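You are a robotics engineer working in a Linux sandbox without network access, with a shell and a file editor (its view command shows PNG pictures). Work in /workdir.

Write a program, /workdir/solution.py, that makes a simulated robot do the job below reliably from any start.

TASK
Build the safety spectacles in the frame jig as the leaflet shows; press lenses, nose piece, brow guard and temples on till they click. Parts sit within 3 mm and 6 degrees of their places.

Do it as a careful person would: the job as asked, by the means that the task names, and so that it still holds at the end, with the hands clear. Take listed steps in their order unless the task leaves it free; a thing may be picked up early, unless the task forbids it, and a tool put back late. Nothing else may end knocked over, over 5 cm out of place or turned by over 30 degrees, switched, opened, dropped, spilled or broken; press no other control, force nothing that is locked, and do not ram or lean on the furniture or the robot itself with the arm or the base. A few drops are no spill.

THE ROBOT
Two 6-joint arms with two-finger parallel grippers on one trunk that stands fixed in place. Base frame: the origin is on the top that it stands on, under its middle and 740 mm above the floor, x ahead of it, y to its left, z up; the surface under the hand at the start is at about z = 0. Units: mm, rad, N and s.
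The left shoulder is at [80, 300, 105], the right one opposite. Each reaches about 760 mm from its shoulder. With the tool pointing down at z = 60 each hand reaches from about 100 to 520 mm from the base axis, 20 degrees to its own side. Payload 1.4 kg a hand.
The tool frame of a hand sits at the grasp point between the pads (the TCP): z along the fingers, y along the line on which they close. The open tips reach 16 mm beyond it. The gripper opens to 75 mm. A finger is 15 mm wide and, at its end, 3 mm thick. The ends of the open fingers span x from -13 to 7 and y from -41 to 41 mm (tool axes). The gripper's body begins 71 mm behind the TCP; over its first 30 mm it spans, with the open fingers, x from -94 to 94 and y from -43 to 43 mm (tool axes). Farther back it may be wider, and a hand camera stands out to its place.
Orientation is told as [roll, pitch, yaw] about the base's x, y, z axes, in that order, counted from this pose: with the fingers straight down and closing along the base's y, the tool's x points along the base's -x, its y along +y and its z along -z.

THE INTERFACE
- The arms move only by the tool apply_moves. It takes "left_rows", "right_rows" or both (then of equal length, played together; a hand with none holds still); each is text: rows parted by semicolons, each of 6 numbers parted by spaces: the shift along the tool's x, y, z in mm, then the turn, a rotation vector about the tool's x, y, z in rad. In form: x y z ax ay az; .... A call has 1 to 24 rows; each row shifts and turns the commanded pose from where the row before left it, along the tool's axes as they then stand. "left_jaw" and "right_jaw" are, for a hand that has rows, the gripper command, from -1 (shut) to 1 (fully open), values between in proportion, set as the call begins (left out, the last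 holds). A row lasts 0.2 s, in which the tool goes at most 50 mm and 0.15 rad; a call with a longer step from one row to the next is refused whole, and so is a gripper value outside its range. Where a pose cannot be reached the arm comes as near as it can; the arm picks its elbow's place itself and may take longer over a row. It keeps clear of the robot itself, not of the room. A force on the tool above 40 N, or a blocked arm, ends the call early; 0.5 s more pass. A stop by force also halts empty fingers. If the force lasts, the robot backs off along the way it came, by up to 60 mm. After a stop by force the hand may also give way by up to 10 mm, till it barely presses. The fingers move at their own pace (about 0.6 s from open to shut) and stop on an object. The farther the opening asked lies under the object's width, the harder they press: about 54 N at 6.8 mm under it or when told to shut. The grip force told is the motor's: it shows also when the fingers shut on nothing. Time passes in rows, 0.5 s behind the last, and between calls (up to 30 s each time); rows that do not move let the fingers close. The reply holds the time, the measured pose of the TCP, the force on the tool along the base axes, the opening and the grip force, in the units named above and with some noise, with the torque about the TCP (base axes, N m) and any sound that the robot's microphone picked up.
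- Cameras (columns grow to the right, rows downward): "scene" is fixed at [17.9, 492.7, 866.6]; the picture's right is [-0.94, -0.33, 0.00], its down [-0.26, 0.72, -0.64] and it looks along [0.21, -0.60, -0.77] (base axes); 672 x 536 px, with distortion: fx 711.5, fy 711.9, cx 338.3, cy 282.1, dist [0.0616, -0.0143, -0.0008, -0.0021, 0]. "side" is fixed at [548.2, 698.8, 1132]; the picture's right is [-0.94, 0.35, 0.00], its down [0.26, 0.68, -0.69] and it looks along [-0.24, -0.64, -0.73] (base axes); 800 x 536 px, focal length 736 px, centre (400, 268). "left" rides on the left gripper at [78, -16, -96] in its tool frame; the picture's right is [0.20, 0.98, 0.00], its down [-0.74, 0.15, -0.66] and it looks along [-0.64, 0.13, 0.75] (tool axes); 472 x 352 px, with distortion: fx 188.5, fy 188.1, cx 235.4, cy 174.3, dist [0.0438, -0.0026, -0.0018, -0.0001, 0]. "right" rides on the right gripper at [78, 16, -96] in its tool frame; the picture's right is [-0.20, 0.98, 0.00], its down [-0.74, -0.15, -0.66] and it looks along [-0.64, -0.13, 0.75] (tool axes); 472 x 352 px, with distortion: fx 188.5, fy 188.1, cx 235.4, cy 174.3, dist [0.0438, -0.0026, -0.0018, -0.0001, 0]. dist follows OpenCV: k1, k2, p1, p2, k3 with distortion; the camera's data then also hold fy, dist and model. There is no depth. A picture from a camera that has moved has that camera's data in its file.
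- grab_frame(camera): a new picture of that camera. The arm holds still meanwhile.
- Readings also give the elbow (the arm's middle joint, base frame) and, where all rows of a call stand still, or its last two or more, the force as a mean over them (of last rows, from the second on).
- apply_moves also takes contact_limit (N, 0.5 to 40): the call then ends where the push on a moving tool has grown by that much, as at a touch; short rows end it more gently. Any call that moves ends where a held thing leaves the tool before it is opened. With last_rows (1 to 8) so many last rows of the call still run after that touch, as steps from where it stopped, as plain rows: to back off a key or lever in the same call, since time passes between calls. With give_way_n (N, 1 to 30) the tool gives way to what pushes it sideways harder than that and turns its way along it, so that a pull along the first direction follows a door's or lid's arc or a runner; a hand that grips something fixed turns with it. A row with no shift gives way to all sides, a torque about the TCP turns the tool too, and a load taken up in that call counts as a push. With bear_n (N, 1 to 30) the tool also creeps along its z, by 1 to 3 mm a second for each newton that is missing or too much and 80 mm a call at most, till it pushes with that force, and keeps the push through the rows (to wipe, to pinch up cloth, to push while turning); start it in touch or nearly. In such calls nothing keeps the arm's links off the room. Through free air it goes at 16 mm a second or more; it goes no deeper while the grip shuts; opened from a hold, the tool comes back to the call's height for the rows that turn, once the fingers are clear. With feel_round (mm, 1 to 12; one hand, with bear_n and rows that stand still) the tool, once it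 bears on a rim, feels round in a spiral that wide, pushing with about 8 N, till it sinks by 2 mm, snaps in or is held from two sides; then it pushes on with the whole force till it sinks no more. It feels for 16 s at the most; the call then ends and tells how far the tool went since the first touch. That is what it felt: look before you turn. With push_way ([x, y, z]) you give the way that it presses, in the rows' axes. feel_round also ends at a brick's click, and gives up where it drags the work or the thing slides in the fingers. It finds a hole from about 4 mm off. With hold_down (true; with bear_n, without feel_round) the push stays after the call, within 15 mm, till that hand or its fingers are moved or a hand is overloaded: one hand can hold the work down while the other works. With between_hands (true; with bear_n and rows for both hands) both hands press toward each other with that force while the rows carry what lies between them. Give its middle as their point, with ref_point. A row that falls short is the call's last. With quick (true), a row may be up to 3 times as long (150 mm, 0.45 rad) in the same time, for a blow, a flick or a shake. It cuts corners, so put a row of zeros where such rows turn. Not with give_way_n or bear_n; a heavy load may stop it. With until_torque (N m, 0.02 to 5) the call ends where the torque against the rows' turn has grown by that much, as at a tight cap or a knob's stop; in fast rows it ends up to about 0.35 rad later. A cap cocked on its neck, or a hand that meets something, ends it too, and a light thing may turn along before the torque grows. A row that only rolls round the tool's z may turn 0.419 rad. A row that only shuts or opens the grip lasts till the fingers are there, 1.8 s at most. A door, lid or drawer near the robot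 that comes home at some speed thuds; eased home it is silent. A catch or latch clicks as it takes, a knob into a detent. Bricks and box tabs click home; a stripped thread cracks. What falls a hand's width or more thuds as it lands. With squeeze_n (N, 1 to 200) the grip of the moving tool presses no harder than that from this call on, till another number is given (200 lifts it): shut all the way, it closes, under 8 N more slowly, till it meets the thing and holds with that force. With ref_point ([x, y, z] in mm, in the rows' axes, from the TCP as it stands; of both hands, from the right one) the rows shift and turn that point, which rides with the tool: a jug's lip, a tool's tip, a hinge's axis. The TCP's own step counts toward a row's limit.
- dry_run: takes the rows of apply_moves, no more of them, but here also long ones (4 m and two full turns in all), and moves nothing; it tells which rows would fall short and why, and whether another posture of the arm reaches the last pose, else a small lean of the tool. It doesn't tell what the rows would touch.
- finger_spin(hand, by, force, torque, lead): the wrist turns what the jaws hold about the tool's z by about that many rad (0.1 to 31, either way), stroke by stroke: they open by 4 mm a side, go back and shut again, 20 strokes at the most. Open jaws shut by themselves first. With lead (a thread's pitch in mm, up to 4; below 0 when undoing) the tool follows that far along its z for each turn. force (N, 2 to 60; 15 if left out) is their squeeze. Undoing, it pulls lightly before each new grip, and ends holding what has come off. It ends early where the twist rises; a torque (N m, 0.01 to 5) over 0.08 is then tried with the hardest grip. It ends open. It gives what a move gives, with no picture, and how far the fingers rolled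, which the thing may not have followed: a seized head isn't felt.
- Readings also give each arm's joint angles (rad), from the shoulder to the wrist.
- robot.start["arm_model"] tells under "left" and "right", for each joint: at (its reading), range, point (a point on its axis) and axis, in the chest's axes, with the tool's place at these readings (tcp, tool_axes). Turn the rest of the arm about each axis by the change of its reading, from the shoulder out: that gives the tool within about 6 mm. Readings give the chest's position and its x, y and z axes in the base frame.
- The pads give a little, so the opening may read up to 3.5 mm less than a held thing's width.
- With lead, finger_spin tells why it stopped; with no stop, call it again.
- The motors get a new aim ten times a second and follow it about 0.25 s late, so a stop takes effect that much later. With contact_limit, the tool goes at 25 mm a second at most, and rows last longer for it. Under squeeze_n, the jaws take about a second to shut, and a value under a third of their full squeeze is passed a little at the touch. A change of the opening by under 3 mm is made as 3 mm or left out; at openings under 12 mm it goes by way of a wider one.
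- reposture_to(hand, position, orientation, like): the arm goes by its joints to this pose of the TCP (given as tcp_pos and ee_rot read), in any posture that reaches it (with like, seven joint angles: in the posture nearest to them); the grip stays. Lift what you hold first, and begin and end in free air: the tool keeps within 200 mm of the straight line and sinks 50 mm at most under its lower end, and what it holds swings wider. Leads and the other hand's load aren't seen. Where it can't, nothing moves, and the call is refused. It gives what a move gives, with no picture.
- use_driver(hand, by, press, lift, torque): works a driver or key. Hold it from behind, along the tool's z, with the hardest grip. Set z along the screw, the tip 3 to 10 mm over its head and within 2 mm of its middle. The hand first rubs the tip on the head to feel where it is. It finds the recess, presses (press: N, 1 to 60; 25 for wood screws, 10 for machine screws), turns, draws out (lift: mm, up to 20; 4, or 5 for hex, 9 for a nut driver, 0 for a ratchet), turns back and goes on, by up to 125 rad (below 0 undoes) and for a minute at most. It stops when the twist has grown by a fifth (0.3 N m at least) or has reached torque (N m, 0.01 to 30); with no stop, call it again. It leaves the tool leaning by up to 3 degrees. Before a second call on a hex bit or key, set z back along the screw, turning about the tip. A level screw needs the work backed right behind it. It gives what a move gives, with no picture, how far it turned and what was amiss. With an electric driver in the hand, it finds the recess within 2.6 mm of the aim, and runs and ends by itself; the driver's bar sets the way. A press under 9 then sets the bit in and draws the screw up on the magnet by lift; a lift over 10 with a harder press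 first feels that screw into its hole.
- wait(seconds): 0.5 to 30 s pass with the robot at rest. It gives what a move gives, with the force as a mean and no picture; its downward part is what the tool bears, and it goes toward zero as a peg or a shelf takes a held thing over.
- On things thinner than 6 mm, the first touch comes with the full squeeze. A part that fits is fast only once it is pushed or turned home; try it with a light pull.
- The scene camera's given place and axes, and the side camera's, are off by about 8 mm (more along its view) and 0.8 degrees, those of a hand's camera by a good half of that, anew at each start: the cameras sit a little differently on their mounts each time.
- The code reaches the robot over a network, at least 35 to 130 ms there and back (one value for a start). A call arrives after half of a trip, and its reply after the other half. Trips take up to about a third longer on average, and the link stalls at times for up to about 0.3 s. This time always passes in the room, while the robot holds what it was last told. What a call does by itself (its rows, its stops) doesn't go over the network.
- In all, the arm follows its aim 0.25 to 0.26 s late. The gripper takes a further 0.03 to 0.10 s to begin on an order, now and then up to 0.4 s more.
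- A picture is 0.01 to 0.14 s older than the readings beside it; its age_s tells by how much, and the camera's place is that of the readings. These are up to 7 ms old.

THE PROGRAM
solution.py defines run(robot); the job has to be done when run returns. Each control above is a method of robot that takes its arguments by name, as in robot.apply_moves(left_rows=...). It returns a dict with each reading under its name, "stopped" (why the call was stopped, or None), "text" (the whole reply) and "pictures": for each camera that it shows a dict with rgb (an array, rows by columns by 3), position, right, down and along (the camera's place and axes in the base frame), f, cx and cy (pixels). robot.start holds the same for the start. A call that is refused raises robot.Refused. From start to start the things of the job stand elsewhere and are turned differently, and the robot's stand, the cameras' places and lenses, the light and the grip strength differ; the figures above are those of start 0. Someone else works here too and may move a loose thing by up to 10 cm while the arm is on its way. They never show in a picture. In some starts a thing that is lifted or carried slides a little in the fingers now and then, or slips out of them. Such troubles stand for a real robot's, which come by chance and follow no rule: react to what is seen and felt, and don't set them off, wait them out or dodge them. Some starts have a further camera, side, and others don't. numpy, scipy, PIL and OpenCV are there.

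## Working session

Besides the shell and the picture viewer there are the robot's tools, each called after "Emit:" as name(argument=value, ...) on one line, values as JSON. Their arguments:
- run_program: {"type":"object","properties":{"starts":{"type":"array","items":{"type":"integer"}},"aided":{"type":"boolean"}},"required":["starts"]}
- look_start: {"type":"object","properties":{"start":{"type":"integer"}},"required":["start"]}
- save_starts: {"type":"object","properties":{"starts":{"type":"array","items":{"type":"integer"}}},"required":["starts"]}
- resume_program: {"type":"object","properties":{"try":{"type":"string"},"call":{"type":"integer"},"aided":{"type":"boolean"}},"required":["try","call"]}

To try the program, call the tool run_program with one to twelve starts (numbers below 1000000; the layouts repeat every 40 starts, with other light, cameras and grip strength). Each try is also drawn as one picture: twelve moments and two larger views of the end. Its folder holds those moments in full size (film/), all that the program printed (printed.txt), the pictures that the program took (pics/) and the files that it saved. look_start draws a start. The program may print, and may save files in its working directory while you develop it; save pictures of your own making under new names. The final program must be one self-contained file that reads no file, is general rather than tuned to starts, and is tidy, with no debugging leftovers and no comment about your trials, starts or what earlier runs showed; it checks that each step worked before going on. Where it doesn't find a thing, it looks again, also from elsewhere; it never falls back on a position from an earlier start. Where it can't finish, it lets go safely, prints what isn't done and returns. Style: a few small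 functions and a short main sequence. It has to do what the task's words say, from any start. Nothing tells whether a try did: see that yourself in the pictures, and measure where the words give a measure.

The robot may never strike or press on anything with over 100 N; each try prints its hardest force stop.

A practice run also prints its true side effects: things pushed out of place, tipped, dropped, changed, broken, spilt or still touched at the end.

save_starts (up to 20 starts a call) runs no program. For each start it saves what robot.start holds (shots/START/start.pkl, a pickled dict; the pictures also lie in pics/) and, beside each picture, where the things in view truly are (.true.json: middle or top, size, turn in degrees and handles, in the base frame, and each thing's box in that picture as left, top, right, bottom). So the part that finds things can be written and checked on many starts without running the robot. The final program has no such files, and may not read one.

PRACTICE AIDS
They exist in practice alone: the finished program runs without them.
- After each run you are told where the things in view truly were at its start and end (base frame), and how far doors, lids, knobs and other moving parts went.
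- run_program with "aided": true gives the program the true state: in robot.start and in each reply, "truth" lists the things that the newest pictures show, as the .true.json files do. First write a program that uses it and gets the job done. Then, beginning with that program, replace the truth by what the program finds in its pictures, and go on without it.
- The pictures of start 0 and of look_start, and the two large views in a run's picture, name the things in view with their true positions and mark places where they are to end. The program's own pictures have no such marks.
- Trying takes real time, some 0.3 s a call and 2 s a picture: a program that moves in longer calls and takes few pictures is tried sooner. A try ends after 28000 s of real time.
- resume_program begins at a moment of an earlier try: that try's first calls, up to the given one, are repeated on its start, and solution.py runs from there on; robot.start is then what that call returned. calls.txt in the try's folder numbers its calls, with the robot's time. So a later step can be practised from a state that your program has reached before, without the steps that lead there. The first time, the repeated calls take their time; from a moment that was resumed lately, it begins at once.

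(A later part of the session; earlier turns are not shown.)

```bash
cd /workdir; wc -l src/*.py dev/*.py; cat src/a_geo.py src/b_shapes.py
```

```text
    77 src/a_geo.py
   145 src/b_shapes.py
   219 src/c_vision.py
   302 src/d_arm.py
   228 src/e_bench.py
   326 src/f_look.py
   431 src/g_job.py
    23 dev/L.py
    21 dev/an10.py
    21 dev/an8.py
    21 dev/an9.py
    70 dev/arm.py
    41 dev/ba.py
    35 dev/ba2.py
    39 dev/base.py
     7 dev/build.py
    24 dev/c0.py
    17 dev/cal.py
    36 dev/cal2.py
    26 dev/cal3.py
    28 dev/cal4.py
    16 dev/cal5.py
     8 dev/calls.py
    14 dev/cmp.py
    24 dev/col.py
    31 dev/det.py
     7 dev/dry.py
     7 dev/ed.py
    18 dev/ex1.py
    43 dev/ex10.py
    19 dev/ex11.py
    36 dev/ex12.py
    16 dev/ex13.py
    20 dev/ex2.py
    29 dev/ex3.py
    24 dev/ex4.py
    28 dev/ex5.py
    25 dev/ex6.py
    32 dev/ex7.py
    17 dev/ex8.py
    28 dev/ex9.py
    71 dev/fake.py
     9 dev/fg0.py
    55 dev/fg1.py
    42 dev/fg2.py
    24 dev/fr.py
    23 dev/geo.py
    42 dev/harness.py
    38 dev/kd.py
    21 dev/kd2.py
    36 dev/kin.py
    12 dev/mont.py
    13 dev/ms.py
    10 dev/nz.py
    19 dev/plan.py
    12 dev/plan2.py
     8 dev/plan3.py
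    10 dev/plot.py
    11 dev/q.py
    11 dev/q2.py
    12 dev/resume.py
    16 dev/rp.py
    22 dev/sag.py
    25 dev/sag2.py
    35 dev/sh1.py
     7 dev/sh2.py
    34 dev/sh3.py
    17 dev/show.py
    14 dev/sl.py
    19 dev/sn.py
    16 dev/stiff.py
    13 dev/tr.py
    11 dev/tt.py
   102 dev/vis.py
  3389 total
"""Builds the safety spectacles in the frame jig. Lengths are in mm, poses are 4 x 4 matrices."""
from collections import namedtuple
from contextlib import suppress
from functools import partial
from itertools import product

import cv2
import numpy as np
from numpy.linalg import inv, norm
from scipy.optimize import least_squares
from scipy.spatial import cKDTree
from scipy.spatial.transform import Rotation


class Trouble(Exception):
    """A step did not work."""


class NoWay(Trouble):
    """A move could not be planned."""


# ---------------------------------------------------------------- poses

def pose(axes=np.eye(3), at=(0, 0, 0)):
    result = np.eye(4)
    result[:3, :3], result[:3, 3] = axes, at
    return result


def shift(x=0, y=0, z=0):
    return pose(at=(x, y, z))


def turn(x=0, y=0, z=0):
    """A turn by degrees about x, then y, then z."""
    return pose(Rotation.from_euler("xyz", (x, y, z), degrees=True).as_matrix())


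def carry(frame, points):
    """Points given in a frame, or in each of several frames, in the base frame."""
    origin = frame[:, None, :3, 3] if frame.ndim > 2 else frame[:3, 3]
    return np.asarray(points) @ np.swapaxes(frame[..., :3, :3], -1, -2) + origin


def twist(frame, step):
    """The pose shifted by step[:3] and turned about its own origin by the rotation vector step[3:6]."""
    return pose(cv2.Rodrigues(np.array(step[3:6], float))[0] @ frame[:3, :3], frame[:3, 3] + step[:3])


def gap(goal, start):
    """The twist that takes start to goal."""
    spin = Rotation.from_matrix(goal[..., :3, :3] @ np.swapaxes(start[..., :3, :3], -1, -2))
    return np.concatenate([goal[..., :3, 3] - start[..., :3, 3], spin.as_rotvec()], -1)


def apart(one, other):
    """Distance and angle in degrees between two poses."""
    step = gap(one, other)
    return norm(step[:3]), np.degrees(norm(step[3:]))


def flat(place):
    """The pose on the table under a place."""
    return shift(*place[:2, 3]) @ turn(z=np.degrees(np.arctan2(place[1, 0], place[0, 0])))


def doubt(mm, degrees):
    """The twist by which a pose may be off."""
    return np.r_[np.broadcast_to(mm, 3), np.radians(np.broadcast_to(degrees, 3))]


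def ramp(value, low, high):
    return np.clip((value - low) / (high - low), 0, 1)


DOWN, UP = turn(y=180), np.array([0, 0, 1])


# ---------------------------------------------------------------- paints

def tints(colours):
    """Red and blue against green, and the green itself."""
    logs = np.log(colours + 8)
    return logs[..., 0] - logs[..., 1], logs[..., 2] - logs[..., 1], colours[..., 1]


# tone falls from 1 to 0 across a thing's edge; patch tells where a colour is plainly the thing's
Paint = namedtuple("Paint", "tone patch")
NAVY = Paint(lambda red, blue, green: 0.4 * ramp(blue - red, -0.05, 0.3) + 0.6 * ramp(green, 190, 60),
             lambda red, blue, green: (blue > 0.14) & (green < 90))
BLACK = Paint(lambda red, blue, green: ramp(green, 170, 50),
              lambda red, blue, green: (abs(blue) < 0.14) & (abs(red) < 0.12) & (green < 88))
GREY = Paint(lambda red, blue, green: ramp(green, 125, 60), BLACK.patch)
WHITE = Paint(lambda red, blue, green: ramp(green, 50, 130), None)
YELLOW = Paint(lambda red, blue, green: ramp(-blue, 0.15, 0.7) * ramp(red, 0.5, 0.35),
               lambda red, blue, green: (blue < -0.35) & (red < 0.3) & (red > 0))
ORANGE = Paint(lambda red, blue, green: ramp(red, 0.1, 0.5), lambda red, blue, green: red > 0.33)
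SKY = Paint(lambda red, blue, green: ramp(blue, 0.01, 0.2), lambda red, blue, green: (blue > 0.11) & (green > 72))
NAVY_AND_ORANGE = Paint(lambda *tint: np.maximum(NAVY.tone(*tint), ORANGE.tone(*tint)),
                        lambda *tint: NAVY.patch(*tint) | ORANGE.patch(*tint))

# ---------------------------------------------------------------- shapes
# Parts are drawn as they sit in the frame: x along the brow, y toward the brow, z up.

def oblong(x0, x1, y0, y1):
    return np.array([[x0, y0], [x1, y0], [x1, y1], [x0, y1]], float)


def strip(start, end, width):
    start, end = np.array(start), np.array(end)
    side = (end - start)[::-1] * [1, -1] / norm(end - start) * width / 2
    return np.array([start - side, start + side, end + side, end - side])


def rounded(corners, radii, steps=4):
    corners, outline = np.array(corners, float), []
    for k, radius in enumerate(np.broadcast_to(radii, len(corners))):
        back, on = (leg / norm(leg) for leg in corners[[k - 1, (k + 1) % len(corners)]] - corners[k])
        half = np.arccos(back @ on) / 2
        middle = (back + on) / norm(back + on) / np.sin(half)
        for t in np.linspace(0, 1, steps + 1 if radius else 1):
            ray = (back * (1 - t) + on * t) / np.tan(half) - middle
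            outline.append(corners[k] + radius * (middle + ray / norm(ray)))
    return np.array(outline)


def prism(outline, low, high, holes=(), axes=(0, 1, 2)):
    """A solid as pairs of matching loops: its outline first, then its holes."""
    return [[np.c_[loop, np.full(len(loop), level)][:, axes] for level in (low, high)] for loop in (outline, *holes)]


def mirrored(solids, axis=0):
    return [[[loop * (1 - 2 * np.eye(3)[axis]) for loop in pair] for pair in solid] for solid in solids]


class Shape:
    """Solids, points along their edges, their paint, the face that shows it where the rest mirrors, and plain marks."""

    def __init__(self, solids, paint=None, spacing=1.5, face=None, marks=()):
        self.solids, self.paint, self.marks = solids, paint, marks
        self.face = Shape(face, paint, spacing) if face else self
        pairs = [pair for solid in solids for pair in solid]
        starts = np.vstack([np.vstack([a, b, a]) for a, b in pairs])
        edges = np.vstack([np.vstack([np.roll(a, -1, 0), np.roll(b, -1, 0), b]) for a, b in pairs]) - starts
        lengths = norm(edges, axis=1)
        counts = np.maximum(1, np.round(lengths / spacing)).astype(int)
        along = np.concatenate([(np.arange(n) + 0.5) / n for n in counts])
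        self.points = np.repeat(starts, counts, 0) + np.repeat(edges, counts, 0) * along[:, None]
        self.directions = np.repeat(edges / lengths[:, None], counts, 0)
        self.low, self.high = starts.min(0), starts.max(0)
        self.middle = (self.low + self.high) / 2


FRAME_TOP = 26.85


def frame_solids():
    half = rounded([(0, -0.8), (9.1, -0.8), (15.9, -25), (59.7, -25), (62.4, 6.2), (73.7, 6.2), (73.7, 25), (0, 25)],
                   [0, 0, 13, 13, 0, 0, 0, 0])[1:-1]
    outline = np.vstack([half, half[::-1] * [-1, 1]])
    corners = np.array([(11.5, 13.2), (20.4, -18.9), (54.2, -18.9), (56.9, 13.2)])
    opening = rounded(corners, 6.9)
    seat = rounded((corners - corners.mean(0)) * 1.13 + corners.mean(0), 8.9)
    side = [prism(oblong(64.5, 73.7, 6.2, 25), 26.8, 30), prism(oblong(66, 72, 9, 21), 35.2, 37.5),
            prism(rounded(oblong(28.3, 31.7, 19.3, 22.7), 1.6, 1), 26.8, 32)]
    return [prism(outline, 22, 24.2, [opening, opening * [-1, 1]]),
            prism(outline, 24.2, FRAME_TOP, [seat, seat * [-1, 1]])] + side + mirrored(side)


def lens_shape(side):
    outline = rounded([(-26, 18), (-16.2, -17.8), (21, -17.8), (24, 18)], 8.8) * [side, 1]
    label = Shape([prism(oblong(7.1, 17.1, 3.1, 13.1) * [side, 1], 6.1, 6.11)], WHITE, 0.8)
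    return Shape([prism(outline, 0, 6)], BLACK, face=[prism(outline, 5.8, 5.81)], marks=[label])


def nose_solids():
    leg = [prism(strip((4.54, -4.3), (9.95, -20.3), 3), 0, 12)]
    return [prism(rounded(oblong(-6, 6, -6.2, 6), 0.8, 2), 0, 12)] + leg + mirrored(leg)


def guard_solids():
    lengths = (np.linspace(start, start + 26, 4) for start in (-52, -26, 0, 26))
    return [prism(np.vstack([np.c_[x, 12.3 + 6.7 * (x / 52) ** 2], [(x[-1], 0), (x[0], 0)]]), -4, 4, axes=(0, 2, 1))
            for x in lengths]


def shield_shape(side):
    plate = rounded([(6.9, 0), (6.9, 42), (-8.9, 42), (-34.2, 13.8), (-34.2, 0)], [0, 3, 3, 3, 0], 2)
    collar = prism(oblong(-3.3, 4.2, -5.85, 5.85) * [side, 1], 0, 5.6)
    return Shape([prism(plate, 4.2 * side, 5.8 * side, axes=(2, 0, 1)), collar], SKY, 1, marks=[Shape([collar], SKY, 0.4)])


def temple_solids():
    sideways = (2, 0, 1)
    return [prism(oblong(-3.1, 3.1, -5.7, 5.7), 0, 14),
            prism(np.array([(-5.6, 14), (5.6, 14), (3.1, 76), (-3.1, 76)]), -2.1, 2.1, axes=sideways),
            prism(oblong(-3.6, 3.6, 76, 94), -2.8, 2.8, axes=sideways),
            prism(strip((-1.4, 93), (-16.9, 118), 7.7), -2.8, 2.8, axes=sideways)]


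def finger_solids(opening):
    """Both fingers in the tool frame: at each z their far and near x, inner y, and near and far outer y."""
    levels = [(16, -4.2, 6.8, 0, 2.45, 1.3), (0, -17.9, 7, 0, 5.2, 4.2),
              (-12, -28.4, 7.3, 0.7, 7.2, 6), (-58, -72, 7.8, 3.6, 26, 19.5)]
    loops = [np.array([(far, inner, z), (near, inner, z), (near, outer, z), (far, rear, z)]) + (0, opening / 2, 0)
             for z, far, near, inner, outer, rear in levels]
    finger = [[[a, b]] for a, b in zip(loops, loops[1:])]
    return finger + mirrored(finger, 1)


def palm_solids(opening):
    return [prism(oblong(-92, 9, -26 - opening / 2, 26 + opening / 2), -74, -58),
            prism(oblong(-42, 42, -43, 43), -105, -70)]


FRAME = Shape(frame_solids(), NAVY)
RIGHT_LENS, LEFT_LENS = lens_shape(1), lens_shape(-1)
NOSE = Shape(nose_solids(), YELLOW, 1)
GUARD = Shape(guard_solids(), ORANGE)
RIGHT_SHIELD, LEFT_SHIELD = shield_shape(1), shield_shape(-1)
TEMPLE = Shape(temple_solids(), NAVY_AND_ORANGE, 1)
```

```bash
cd /workdir; cat src/c_vision.py
```

```text
# ---------------------------------------------------------------- vision

FINE = 4  # masks are drawn this many times finer than the picture
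BLUR = 0.4  # pixels by which an outline may seem to swell


def camera_pose(picture):
    axes = Rotation.from_matrix(np.c_[picture["right"], picture["down"], picture["along"]])
    return pose(axes.as_matrix(), picture["position"])


def peek(mask, spots):
    columns, rows = np.round(spots).astype(int).T
    return mask[np.clip(rows, 0, mask.shape[0] - 1), np.clip(columns, 0, mask.shape[1] - 1)] > 0


def across(steps):
    return steps[:, ::-1] * [1, -1] / np.maximum(norm(steps, axis=1), 1e-9)[:, None]


class View:
    """A picture and the pose of its camera."""

    def __init__(self, picture, camera):
        self.camera = camera
        self.rgb = picture["rgb"].astype(np.float32)
        bright = self.rgb[self.rgb.min(-1) >= np.percentile(self.rgb.min(-1), 75)]
        self.rgb *= 195 / np.median(bright, 0)
        self.size = np.array(self.rgb.shape[1::-1])
        self.focal = np.array([picture["f"], picture.get("fy", picture["f"])])
        self.centre = np.array([picture["cx"], picture["cy"]])
        self.lens = np.array(picture.get("dist", np.zeros(5)), float)

    def pixels(self, local):
        k1, k2, p1, p2, k3 = self.lens
        x, y = (local[:, :2] / np.maximum(local[:, 2:], 1)).T
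        r = np.minimum(x * x + y * y, 6)
        gain = 1 + r * (k1 + r * (k2 + r * k3))
        return self.centre + self.focal * np.c_[x * gain + 2 * p1 * x * y + p2 * (r + 2 * x * x),
                                                y * gain + 2 * p2 * x * y + p1 * (r + 2 * y * y)]

    def project(self, points):
        return self.pixels(carry(inv(self.camera), points))

    def rays(self, pixels):
        camera = np.array([[self.focal[0], 0, self.centre[0]], [0, self.focal[1], self.centre[1]], [0, 0, 1]])
        flat = cv2.undistortPoints(np.array(pixels, float).reshape(-1, 1, 2), camera, self.lens)[:, 0]
        return np.c_[flat, np.ones(len(flat))] @ self.camera[:3, :3].T

    def ground(self, pixels, level):
        """The points at a level that pixels show."""
        rays = self.rays(pixels)
        return self.camera[:3, 3] + rays * (level - self.camera[2, 3]) / np.minimum(rays[:, 2:], -1e-3)

    def spots(self, local):
        """Where points in the camera's frame lie in a mask, which has no distortion."""
        return np.clip((local[:, :2] / np.maximum(local[:, 2:], 1) * self.focal + self.centre) * FINE, -3e4, 3e4)

    def mask(self, things):
        """The silhouette of things, each given as solids and a pose."""
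        mask = np.zeros(self.size[::-1] * FINE, np.uint8)
        for solids, place in things:
            local = inv(self.camera) @ place
            for solid in solids:
                if carry(local, np.vstack(solid[0]))[:, 2].min() < 5:
                    continue
                pairs = [[np.round(8 * self.spots(carry(local, loop))).astype(np.int32) for loop in pair]
                         for pair in solid]
                for loops in zip(*pairs):
                    cv2.fillPoly(mask, loops, 1, shift=3)
                for a, b in pairs:
                    for wall in np.stack([a, np.roll(a, -1, 0), np.roll(b, -1, 0), b], 1):
                        cv2.fillConvexPoly(mask, wall, 1, shift=3)
        return mask

    def outline(self, shape, place, hidden):
        """The shape's points that lie on its visible outline, their pixels and their outward normals."""
        local = inv(self.camera) @ place
        points, ahead = carry(local, shape.points), carry(local, shape.points + 0.1 * shape.directions)
        mask, spots, pixels = self.mask([(shape.solids, place)]), self.spots(points), self.pixels(points)
        steps = self.spots(ahead) - spots
        outward = np.where(peek(mask, spots + 1.7 * across(steps)), -1, 1)[:, None]
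        normals = across(steps) * outward
        keep = (points[:, 2] > 10) & (pixels > 4).all(1) & (pixels < self.size - 5).all(1)
        keep &= norm(steps, axis=1) * points[:, 2] > 0.03 * FINE * self.focal[0]
        for reach in (-FINE, -1.7, 1.7, 2 * FINE):
            keep &= peek(mask, spots + reach * normals) == (reach < 0)
        for reach in (-2, 0, 2.5):
            keep &= ~peek(hidden, spots + reach * FINE * normals)
        return shape.points[keep], pixels[keep], (across(self.pixels(ahead) - pixels) * outward)[keep]

    def straightened(self):
        """The picture as masks are laid out."""
        flat = (np.mgrid[:self.size[0], :self.size[1]].T.reshape(-1, 2) - self.centre) / self.focal
        return self.colours(self.pixels(np.c_[flat, np.ones(len(flat))]).reshape(*self.size[::-1], 2))

    def colours(self, pixels):
        pixels = pixels.astype(np.float32)
        return cv2.remap(self.rgb, pixels[..., 0], pixels[..., 1], cv2.INTER_LINEAR, borderMode=cv2.BORDER_REPLICATE)

    def edges(self, tone, pixels, normals, reach):
        """Along each normal, the pixel where the thing's colour ends, and how clear that edge is."""
        if not len(pixels):
            return pixels, np.zeros(0)
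        offsets = np.arange(-2 * reach - 5, 2 * reach + 6) / 2
        lines = pixels[:, None] + offsets[:, None] * normals[:, None]
        colours = sum(self.colours(lines + side * across(normals)[:, None]) for side in (-0.7, 0, 0.7)) / 3
        likeness, slope = tone(*tints(colours)), norm(colours[:, 2:] - colours[:, :-2], axis=2)
        slope = (slope[:, :-2] + 2 * slope[:, 1:-1] + slope[:, 2:]) / 4
        before, here, after, offsets = slope[:, 2:-4], slope[:, 3:-3], slope[:, 4:-2], offsets[5:-5]
        clear = np.clip(likeness[:, 2:-8] - likeness[:, 8:-2], 0, 1) * np.minimum(here / 15, 1)
        clear *= (here >= before) & (here >= after)
        best = np.arange(len(pixels)), np.argmax(clear * np.sqrt(here) * np.exp(-0.7 * (offsets / reach) ** 2), 1)
        bend = np.minimum(before[best] - 2 * here[best] + after[best], -1e-6)
        offset = offsets[best[1]] + np.clip((before[best] - after[best]) / bend, -1, 1) / 4
        return pixels + offset[:, None] * normals, clear[best]


# hidden masks what covers the shape in the view; where gives the shape's pose for the values of a fit
Sight = namedtuple("Sight", "shape view hidden where")


def sights_of(shape, view, hidden, where):
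    return [Sight(each, view, hidden, where) for each in (shape, *shape.marks)]


class Fit:
    """The values, zero within their doubts, that lay the outlines of shapes on the edges in views.

    felt gives a further miss for the values. place is the first shape's pose; for each sight, counts holds how many
    points of the outline were found, and qualities their share.
    """

    def __init__(self, sights, doubts, reaches=(6, 4, 2, 2), start=(), felt=lambda values: 0):
        self.sights, self.felt = sights, felt
        self.doubts = np.r_[doubts, [BLUR] * len(sights)]
        self.values = np.r_[start, np.zeros(len(self.doubts) - len(start))]
        for reach in reaches:
            self.matches = []
            for shape, view, hidden, where in sights:
                points, pixels, normals = view.outline(shape.face, where(self.values), hidden)
                self.matches.append((points, normals, *view.edges(shape.paint.tone, pixels, normals, reach)))
            for scale in (reach / 2, reach / 3, reach / 4):
                self.improve(scale)
        found = [(np.abs(misses) < 0.8) & (match[-1] > 0.08) for misses, match in zip(self.misses(), self.matches)]
        self.counts = np.array([each.sum() for each in found])
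        self.qualities = self.counts / [max(len(each), 12) for each in found]
        self.share = self.counts.sum() / max(sum(map(len, found)), 12)
        self.place, self.quality, self.score = sights[0].where(self.values), self.qualities[0], self.counts @ self.qualities

    def misses(self, step=0):
        values = self.values + step
        return [((sight.view.project(carry(sight.where(values), points)) - edges) * normals).sum(1) + swell
                for sight, (points, normals, edges, _), swell in zip(self.sights, self.matches, values[-len(self.sights):])]

    def improve(self, scale):
        steps = np.vstack([0 * self.doubts, np.diag(self.doubts) / 1000])
        misses, *moved = (np.concatenate([*self.misses(step), [self.felt(self.values + step)]]) for step in steps)
        slopes, clear = (moved - misses) * 1000, np.concatenate([match[-1] for match in self.matches])
        weights = np.minimum(3 * clear, 1) * (clear > 0.08) / (1 + (misses[:-1] / scale) ** 2) ** 2 / max(scale, 1) ** 2
        weighted = slopes * np.r_[weights, 1]
        pull = weighted @ misses + self.values / self.doubts
        self.values = self.values - self.doubts * np.linalg.solve(weighted @ slopes.T + np.eye(len(pull)), pull)


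def around(mm):
    return np.vstack([np.zeros(3), mm * np.eye(3), -mm * np.eye(3)])


def best_fit(sights, doubts, starts, **options):
    """The best of the fits that begin at several values."""
    rough = max((Fit(sights, doubts, (10, 6, 3), start, **options) for start in starts), key=lambda fit: fit.score)
    return Fit(sights, doubts, (3, 2, 2), rough.values, **options)


def fit_near(shape, view, hidden, guess, doubts, mm):
    """The best fit of a shape from starts so many mm around a guess."""
    return best_fit(sights_of(shape, view, hidden, partial(twist, guess)), doubts, around(mm))


def patches(view, hidden, paint, allowed):
    """The rim of each patch of a paint that lies over allowed ground, and how far each pixel is from that patch."""
    covered = cv2.dilate(hidden[::FINE, ::FINE], np.ones((3, 3))) > 0
    painted = paint.patch(*tints(cv2.GaussianBlur(view.straightened(), (0, 0), 0.7))) & ~covered
    painted = cv2.morphologyEx(painted.astype(np.uint8), cv2.MORPH_OPEN, np.ones((2, 2)))
    painted = cv2.morphologyEx(painted, cv2.MORPH_CLOSE, np.ones((4, 4)))
    for rim in sorted(cv2.findContours(painted, cv2.RETR_EXTERNAL, cv2.CHAIN_APPROX_NONE)[0], key=len, reverse=True):
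        ray = view.camera[:3, :3] @ np.r_[((rim.min(0) + rim.max(0))[0] / 2 - view.centre) / view.focal, 1]
        if len(rim) > 16 and ray[2] < -0.2 and allowed(view.camera[:3, 3] - ray * (view.camera[2, 3] - 15) / ray[2]):
            outside = cv2.drawContours((~covered).astype(np.uint8), [rim], 0, 0, -1)
            yield rim[:, 0], ray, cv2.distanceTransform(outside, cv2.DIST_L2, 3)


def spot(view, hidden, shape, rests, allowed):
    """Fits of a shape, lying in one of its rests, to the patches of its paint."""
    fits, points = [], shape.face.points[::len(shape.face.points) // 200 + 1]
    places = [turn(z=yaw) @ rest for rest in rests for yaw in range(0, 360, 12)]
    clouds = np.array([carry(place, points) for place in places])
    middles = (clouds.min(1) + clouds.max(1)) / 2
    for rim, ray, distance in patches(view, hidden, shape.paint, allowed):
        depths = (middles[:, 2] - view.camera[2, 3]) / ray[2]
        if not 0.4 < norm(np.ptp(rim, axis=0)) * depths[0] / view.focal[0] / norm(shape.high - shape.low) < 1.8:
            continue
        moves = view.camera[:3, 3] + depths[:, None] * ray - middles
        for _ in range(2):
            spots = view.spots(carry(inv(view.camera), (clouds + moves[:, None]).reshape(-1, 3)))
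            spots = spots.reshape(len(places), -1, 2) / FINE
            off = (rim.min(0) + rim.max(0) - spots.min(1) - spots.max(1)) / 2
            step = off * depths[:, None] / view.focal @ view.camera[:3, :2].T
            moves += step - ray * step[:, 2:] / ray[2]
        columns, rows = np.clip(spots, 0, view.size - 1).round().astype(int).T
        costs = distance[rows, columns].mean(0) + [cKDTree(each).query(rim)[0].mean() for each in spots]
        for k in np.argsort(costs)[:4]:
            sights = sights_of(shape, view, hidden, partial(twist, shift(*moves[k]) @ places[k]))
            fit = Fit(sights, doubt([9, 9, 4], [2, 2, 12]), (5, 3, 2, 2))
            fit.misfit = costs[k] / norm(np.ptp(rim, axis=0))
            fits.append(fit)
    return sorted(fits, key=lambda fit: fit.misfit - fit.quality / 4)
```

```bash
cd /workdir; cat src/d_arm.py
```

```text
# ---------------------------------------------------------------- arms

JOINTS = [0, 1, 3, 4, 5, 6]
SHOULDER, WRIST = np.eye(6)[1], np.array([0, 0, 0, 1, 1, 1])
GAIN = np.array([80, 80, 80, 10, 10, 10]) * 1e3  # N mm for each rad that a joint is off its aim
DRAG = np.array([5, 6, 14, 13, 12, 12]) * 1e-3  # rad by which friction keeps an unloaded joint behind its aim
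WRIST_BALLS = np.array([(80, 0, -104, 30), (77, 0, -131, 38), (0, 0, -112, 46), (0, 0, -145, 38),
                        (0, 42, -85, 22), (0, -42, -85, 22)], float)
LINK_RADIUS = 38
TIPS = shift(1.4, 0, 16)
STIR_FORCE = 3
FLEX = 0.6  # mm by which the arm gives, unseen by its joints, in a light touch


def lowest_tip(tool):
    """Where the shut fingertips meet a level face."""
    return TIPS @ shift(x=-5.5 * np.clip(tool[2, 0] / 0.1, -1, 1))


def hand_balls(opening):
    """Centres and radii of balls that cover the wrist, the fingers and the palm."""
    loops = [a + (b - a) * t for solid in finger_solids(opening) for a, b in solid for t in (0, 1 / 3, 2 / 3, 0.99)]
    fingers = [np.linspace(loop[k], loop[k + 1], int(np.ptp(loop[:, 0]) ** 0.5) + 1) for loop in loops for k in (0, 2)]
    palm = product(np.linspace(-92, 40, 12), np.linspace(-1, 1, 7), [-71])
    points = np.vstack(fingers + [(x, y * (26 + opening / 2 if x < 10 else 43), z) for x, y, z in palm])
    return np.vstack([WRIST_BALLS[:, :3], points]), np.r_[WRIST_BALLS[:, 3], 0.06 * (16 - points[:, 2])]


class Arm:
    """One arm. Its joint angles are the true ones as far as they are known: the readings plus bias."""

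    def __init__(self, robot, side):
        self.robot, self.side, self.reply = robot, side, robot.start
        model, chest = robot.start["arm_model"][side], np.array(robot.start["chest position"])
        self.zero, self.limits, self.pivots, axes = (np.array(model[key], float)[JOINTS]
                                                     for key in ("at", "range", "point", "axis"))
        self.pivots, self.axes = self.pivots + chest, axes / norm(axes, axis=1)[:, None]
        self.home = pose(Rotation.from_matrix(np.array(model["tool_axes"]).T).as_matrix(), model["tcp"] + chest)
        self.bias, self.base, self.lags = np.zeros(6), np.eye(4), {1: np.zeros(6), -1: np.zeros(6)}
        self.eye = inv(self.reading()) @ camera_pose(robot.start["pictures"][side])  # the camera's pose on the tool
        self.aim = self.reading()
        self.seen = []  # joint readings, and the frame's pose before the camera at them
        self.load = self.grip = self.held = None  # the part in the fingers, the grip meant, and its pose in the tool
        self.clicks = 0  # parts heard to snap in, less those that popped out again

    def move_base(self, move):
        """Takes on an error of the base's pose."""
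        self.pivots, self.axes = carry(move, self.pivots), self.axes @ move[:3, :3].T
        self.home, self.aim, self.base = move @ self.home, move @ self.aim, move @ self.base

    def chain(self, angles):
        """Tool poses, joint pivots and joint axes for rows of joint angles."""
        angles = np.atleast_2d(angles)
        links, pivots, axes = np.tile(np.eye(4), (len(angles), 1, 1)), [], []
        for change, pivot, axis in zip((angles - self.zero).T, self.pivots, self.axes):
            pivots.append(links[:, :3, :3] @ pivot + links[:, :3, 3])
            axes.append(links[:, :3, :3] @ axis)
            step = np.tile(np.eye(4), (len(angles), 1, 1))
            step[:, :3, :3] = Rotation.from_rotvec(change[:, None] * axis).as_matrix()
            step[:, :3, 3] = pivot - step[:, :3, :3] @ pivot
            links = links @ step
        return links @ self.home, np.stack(pivots, 1), np.stack(axes, 1)

    def tool(self, angles=None):
        return self.chain(self.angles() if angles is None else angles)[0][0]

    def rates(self, angles, point):
        """How a point that rides with the tool shifts and turns with each joint."""
        _, pivots, axes = self.chain(angles)
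        return np.c_[np.cross(axes[0], point - pivots[0]), axes[0]].T

    def solve(self, tools, seed=None):
        """Joint angles for tool poses, and how far they stay from their limits (negative: out of reach)."""
        tools = np.reshape(tools, (-1, 4, 4))
        angles = np.tile([0, 0.45, 1.4, 1.2, 1.57, 0] if seed is None else seed, (len(tools), 1))
        if seed is None:
            bearing = np.arctan2(*(tools[:, :2, 3] - 150 * tools[:, :2, 2] - self.pivots[0, :2]).T[::-1])
            angles[:, 0] = bearing * self.axes[0, 2]
            angles[:, 5] = (bearing - np.arctan2(-tools[:, 0, 1], tools[:, 1, 1])) * self.axes[0, 2]
        for _ in range(30):
            now, pivots, axes = self.chain(angles)
            miss = gap(tools, now) * [1, 1, 1, 200, 200, 200]
            if np.abs(miss).max() < 1e-3:
                break
            rates = np.concatenate([np.cross(axes, now[:, None, :3, 3] - pivots), 200 * axes], 2)
            step = np.linalg.solve(rates @ rates.transpose(0, 2, 1) + np.eye(6), rates @ miss[..., None])[..., 0]
            angles += step / np.maximum(1, np.abs(step).max(1) / 0.4)[:, None]
        angles[:, 5] = (angles[:, 5] + np.pi) % (2 * np.pi) - np.pi
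        room = np.minimum(angles - self.bias - self.limits[:, 0], self.limits[:, 1] - angles + self.bias).min(1)
        room = np.minimum(room, np.minimum(2.7 - angles[:, 2], 1.3 - np.abs(angles[:, 4] - np.pi / 2)))
        return angles, np.where(norm(miss, axis=1) < 0.5, room, -1)

    def reach(self, tool):
        (angles,), (spare,) = self.solve(tool)
        if spare < 0:
            raise NoWay(f"out of the {self.side} arm's reach")
        return angles

    def reading(self):
        axes = Rotation.from_euler("xyz", self.reply[self.side + "_ee_rot"]).as_matrix()
        return self.base @ pose(axes, self.reply[self.side + "_tcp_pos"]) @ DOWN

    def angles(self):
        return self.solve(self.reading(), np.array(self.reply[self.side + "_joint angles"])[JOINTS])[0][0] + self.bias

    def opening(self):
        return self.reply[self.side + "_gripper_width"]

    def body(self, angles, opening, loaded=True):
        """Centres and radii of balls that cover the links, the hand and its load."""
        tools, pivots, _ = self.chain(angles)
        points, radii = hand_balls(opening)
        load = carry(self.held, self.load.shape.points[::12]) if self.load and loaded else np.zeros((0, 3))
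        links = np.stack([pivots[:, k] + (pivots[:, k + 1] - pivots[:, k]) * t for k, count in enumerate((1, 6, 6, 2))
                          for t in np.arange(count) / count], 1)
        return (np.hstack([links, carry(tools, np.vstack([points, load]))]),
                np.r_[np.full(15, LINK_RADIUS), radii, np.zeros(len(load))])

    def drag(self, angles):
        """How far friction keeps each joint behind its aim. The shoulder's grows as the arm reaches out."""
        return DRAG + SHOULDER * 3.5e-5 * norm((self.chain(angles)[1][0, 4] - self.pivots[0])[:2])

    def play(self, angles, opening=None, **options):
        """Sends the aim through rows of joint angles."""
        if opening is not None:
            options[self.side + "_jaw"] = float(np.clip(opening / 37.5 - 1, -1, 1))
        rows = []
        for aim in self.chain(np.array(angles) - self.bias)[0]:
            step = gap(inv(self.aim) @ aim, np.eye(4))
            count = int(max(norm(step[:3]) / 48, norm(step[3:]) / 0.145)) + 1
            back = Rotation.from_rotvec(np.outer(np.arange(count), -step[3:] / count))
            rows += [" ".join(f"{value:.5f}" for value in np.r_[moved, step[3:]] / count)
                     for moved in back.apply(step[:3])]
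            self.aim = aim
        for first in range(0, len(rows), 24):
            problem = self.send(**{self.side + "_rows": "; ".join(rows[first:first + 24])}, **options)
            if problem:
                self.resync()
                raise Trouble(f"{self.side} arm: {problem}")

    def send(self, **arguments):
        """Makes one call and tells what went wrong in it, if anything."""
        try:
            self.reply = self.robot.apply_moves(**arguments)
        except self.robot.Refused as refusal:
            return str(refusal)
        heard, stopped = str(self.reply.get("heard")), self.reply["stopped"] or ""
        self.clicks += heard.count("snap") - heard.count("pop")
        if self.reply.get("heard"): print("   heard", self.robot.n, heard)  #D
        if self.load and ("left the tool" in stopped or self.opening() < 0.3 * self.grip.width):
            part, self.load = self.load, None
            part.place = None
            return f"the {part.name} has slipped out"
        return stopped or ("out of reach" if "out of reach" in self.reply["text"] else None)

    def resync(self):
        """Sets the robot's aim to the present pose, so that it is known."""
        self.aim = self.reading()
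        position, orientation, like = (self.reply[f"{self.side}_{key}"] for key in ("tcp_pos", "ee_rot", "joint angles"))
        with suppress(self.robot.Refused):
            self.reply = self.robot.reposture_to(hand=self.side, position=position, orientation=orientation, like=like)

    def between(self, start, goal, pace):
        """Joint angles on the way from start to goal, so many mm apart."""
        probe = self.chain(np.linspace(start, goal, 9))[0]
        steps = gap(probe[1:], probe[:-1])
        length = 8 * max(norm(steps[:, :3], axis=1).max(), 250 * norm(steps[:, 3:], axis=1).max())
        return list(np.linspace(start, goal, int(length / pace) + 2)[1:])

    def ways_out(self, angles):
        """These joint angles, and others at which the tool is drawn back or lifted."""
        tool = self.tool(angles)
        steps = product((30, 60, 100), (UP, -tool[:3, 2], 0.6 * (UP - tool[:3, 2]), 0.7 * (tool[:3, 0] - tool[:3, 2])))
        ends, spare = self.solve([shift(*length * way) @ tool for length, way in steps], angles)
        return np.vstack([angles, angles, ends[spare > 0.03]])

    def glide(self, tool, pace=8):
        """Moves the tool on a straight line, aiming past the joints' friction."""
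        start = self.angles()
        here = self.tool(start)
        step = gap(tool, here)
        count = int(max(norm(step[:3]), 200 * norm(step[3:])) / pace) + 1
        way, spare = self.solve([twist(here, step * t) for t in np.linspace(0, 1, count + 1)[1:]], start)
        if spare.min() < -0.25:
            raise NoWay(f"out of the {self.side} arm's reach")
        way = np.clip(way, *(self.limits.T + self.bias + [[0.03], [-0.03]]))
        way += self.drag(way[-1]) * np.clip((way[-1] - start) / 0.004, -1, 1)
        self.play([*way, way[-1]])

    def rise(self, height, pace=8):
        self.glide(shift(z=height) @ self.tool(), pace)

    def jaws(self, opening, squeeze=200):
        """Opens or shuts the fingers and waits till they rest."""
        self.play([self.angles()] * 4, opening, squeeze_n=squeeze)
        for _ in range(5):
            before = self.opening()
            if abs(before - opening) < 1:
                break
            self.play([self.angles()] * 2)
            if abs(self.opening() - before) < 0.3:
                break

    def landing(self, angles, rider, level):
        """The joint angles after the shoulder alone has taken a pose that rides with the tool to a level."""
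        for _ in range(3):
            point = (self.tool(angles) @ rider)[:3, 3]
            angles = angles + SHOULDER * (level - point[2]) / self.rates(angles, point)[2, 1]
        return angles

    def nudge(self, goal, joints=1, clear=UP):
        """Sets some joints finely. They stick, so each takes a run-up, from the clear side, and its lag is learnt."""
        start, drag = self.angles(), self.drag(goal)
        ways = joints * np.where(clear @ self.rates(goal, (self.tool(goal) @ TIPS)[:3, 3])[:3] > 50, -1, 1)
        goal = np.where(ways, goal, start)
        back = goal - ways * (1.7 * drag + 0.007)
        ahead = goal + ways * (drag + np.where(ways > 0, self.lags[1], self.lags[-1]))
        self.play([back, back, ahead, ahead])
        for way, lags in self.lags.items():
            learnt = 0.4 * (ways == way) * np.clip(way * (goal - self.angles()), -0.006, 0.006)
            self.lags[way] = np.clip(lags + learnt, -0.008, 0.008)

    def hover(self, tool, rider, height):
        """The joint angles from which the shoulder alone, sinking the rider by that height, takes the tool to a pose."""
        return self.landing(self.reach(tool), rider, (tool @ rider)[2, 3] + height)

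    def line_up(self, rider, goal, within, clear=UP):
        """Sets the wrist so that a landing takes the rider to within so many mm of the goal."""
        for attempt in range(6):
            landing = self.landing(self.angles(), rider, goal[2, 3])
            place = self.tool(landing) @ rider
            rates = self.rates(landing, place[:3, 3])
            rates = (rates - np.outer(rates[:, 1], rates[2] / rates[2, 1]))[[0, 1, 5], 3:]
            change = np.r_[0, 0, 0, np.linalg.solve(rates, gap(goal, place)[[0, 1, 5]])]
            joints = WRIST * (np.abs(change) > within * (1 + attempt / 4) / np.array([1, 1, 1, 240, 190, 35]))
            if not attempt: miss = gap(goal, place)[[0, 1, 5]] * [1, 1, 57.3]  #D
            if not joints.any():
                break
            self.nudge(self.angles() + np.clip(change, -0.04, 0.04), joints, clear)
        print("     line", self.robot.n, attempt, miss, gap(goal, place)[[0, 1, 5]] * [1, 1, 57.3], self.lags[1] * 1e3)  #D

    def level(self, rider):
        return (self.tool() @ rider)[2, 3]

    def land(self, rider, level):
        """Takes the rider to a level by the shoulder alone, while friction holds the other joints."""
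        start = self.angles()
        goal = self.landing(start, rider, level)
        drag = SHOULDER * self.drag(goal) * np.sign(goal - start)
        self.play([angles + drag for angles in self.between(start, goal, 2) + [goal]])

    def settle(self, rider, level):
        """Lands the rider at a level, and again from above if it has come to rest far from it."""
        for attempt in range(3):
            if attempt:
                self.land(rider, level + 8)
            self.land(rider, level)
            print("     settle", self.robot.n, round(self.level(rider) - level, 2))  #D
            if abs(self.level(rider) - level) < 2:
                break

    def feel(self, rider, high, low):
        """Lands the rider at ever lower levels. Tells whether something has held it up."""
        start = self.angles()
        step = -0.008 * self.rates(start, (self.tool() @ rider)[:3, 3])[2, 1]
        self.land(rider, high)
        for level in np.arange(high - step, low - 2 * step, -step):
            before = self.level(rider)
            self.play([self.landing(start, rider, level) + SHOULDER * self.drag(start)] * 2)
            print("      feel", self.robot.n, round(before, 2), round(level, 1), round(self.level(rider), 2), self.reply[self.side + "_wrist_force"])  #D
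            if self.level(rider) > max(level + 1.4 * step, before - 0.4 * step):
                return True
            if self.level(rider) < low:
                break
        return False

    def bearing(self, start, rider, force):
        """The aim that bears straight down with about that force on a rider that is held up at these joint angles."""
        return start - force * self.rates(start, (self.tool(start) @ rider)[:3, 3])[2] / GAIN + SHOULDER * self.drag(start)

    def push(self, start, rider, force):
        self.play([start + (self.bearing(start, rider, force) - start) * share for share in (0.8, 0.9, 1, 1)])

    def stir(self, rider, sink):
        """Bears lightly on a rider that is held up and circles the wrist ever wider. Tells whether it has sunk."""
        start, wide = self.angles(), 0
        centre, first = self.bearing(start, rider, STIR_FORCE), self.tool(start) @ rider
        for k, swing in enumerate(np.arange(0.024, 0.08, 0.004)):
            phases = (10 * k + np.arange(1, 11)) * np.pi / 4
            self.play([centre + swing * np.array([0, 0, 0, np.cos(phase), np.sin(phase), 0]) for phase in phases])
            moved = gap(self.tool() @ rider, first)
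            print("      stir", self.robot.n, round(swing * 1e3), moved * DEG, self.reply[self.side + "_wrist_force"])  #D
            wide += norm(moved[:2]) > 3
            if -moved[2] > sink or wide > 1:
                break
        self.play([self.angles()] * 2)
        return -moved[2] > sink

    def look(self):
        return View(self.robot.grab_frame(camera=self.side)["pictures"][self.side], self.tool() @ self.eye)
```

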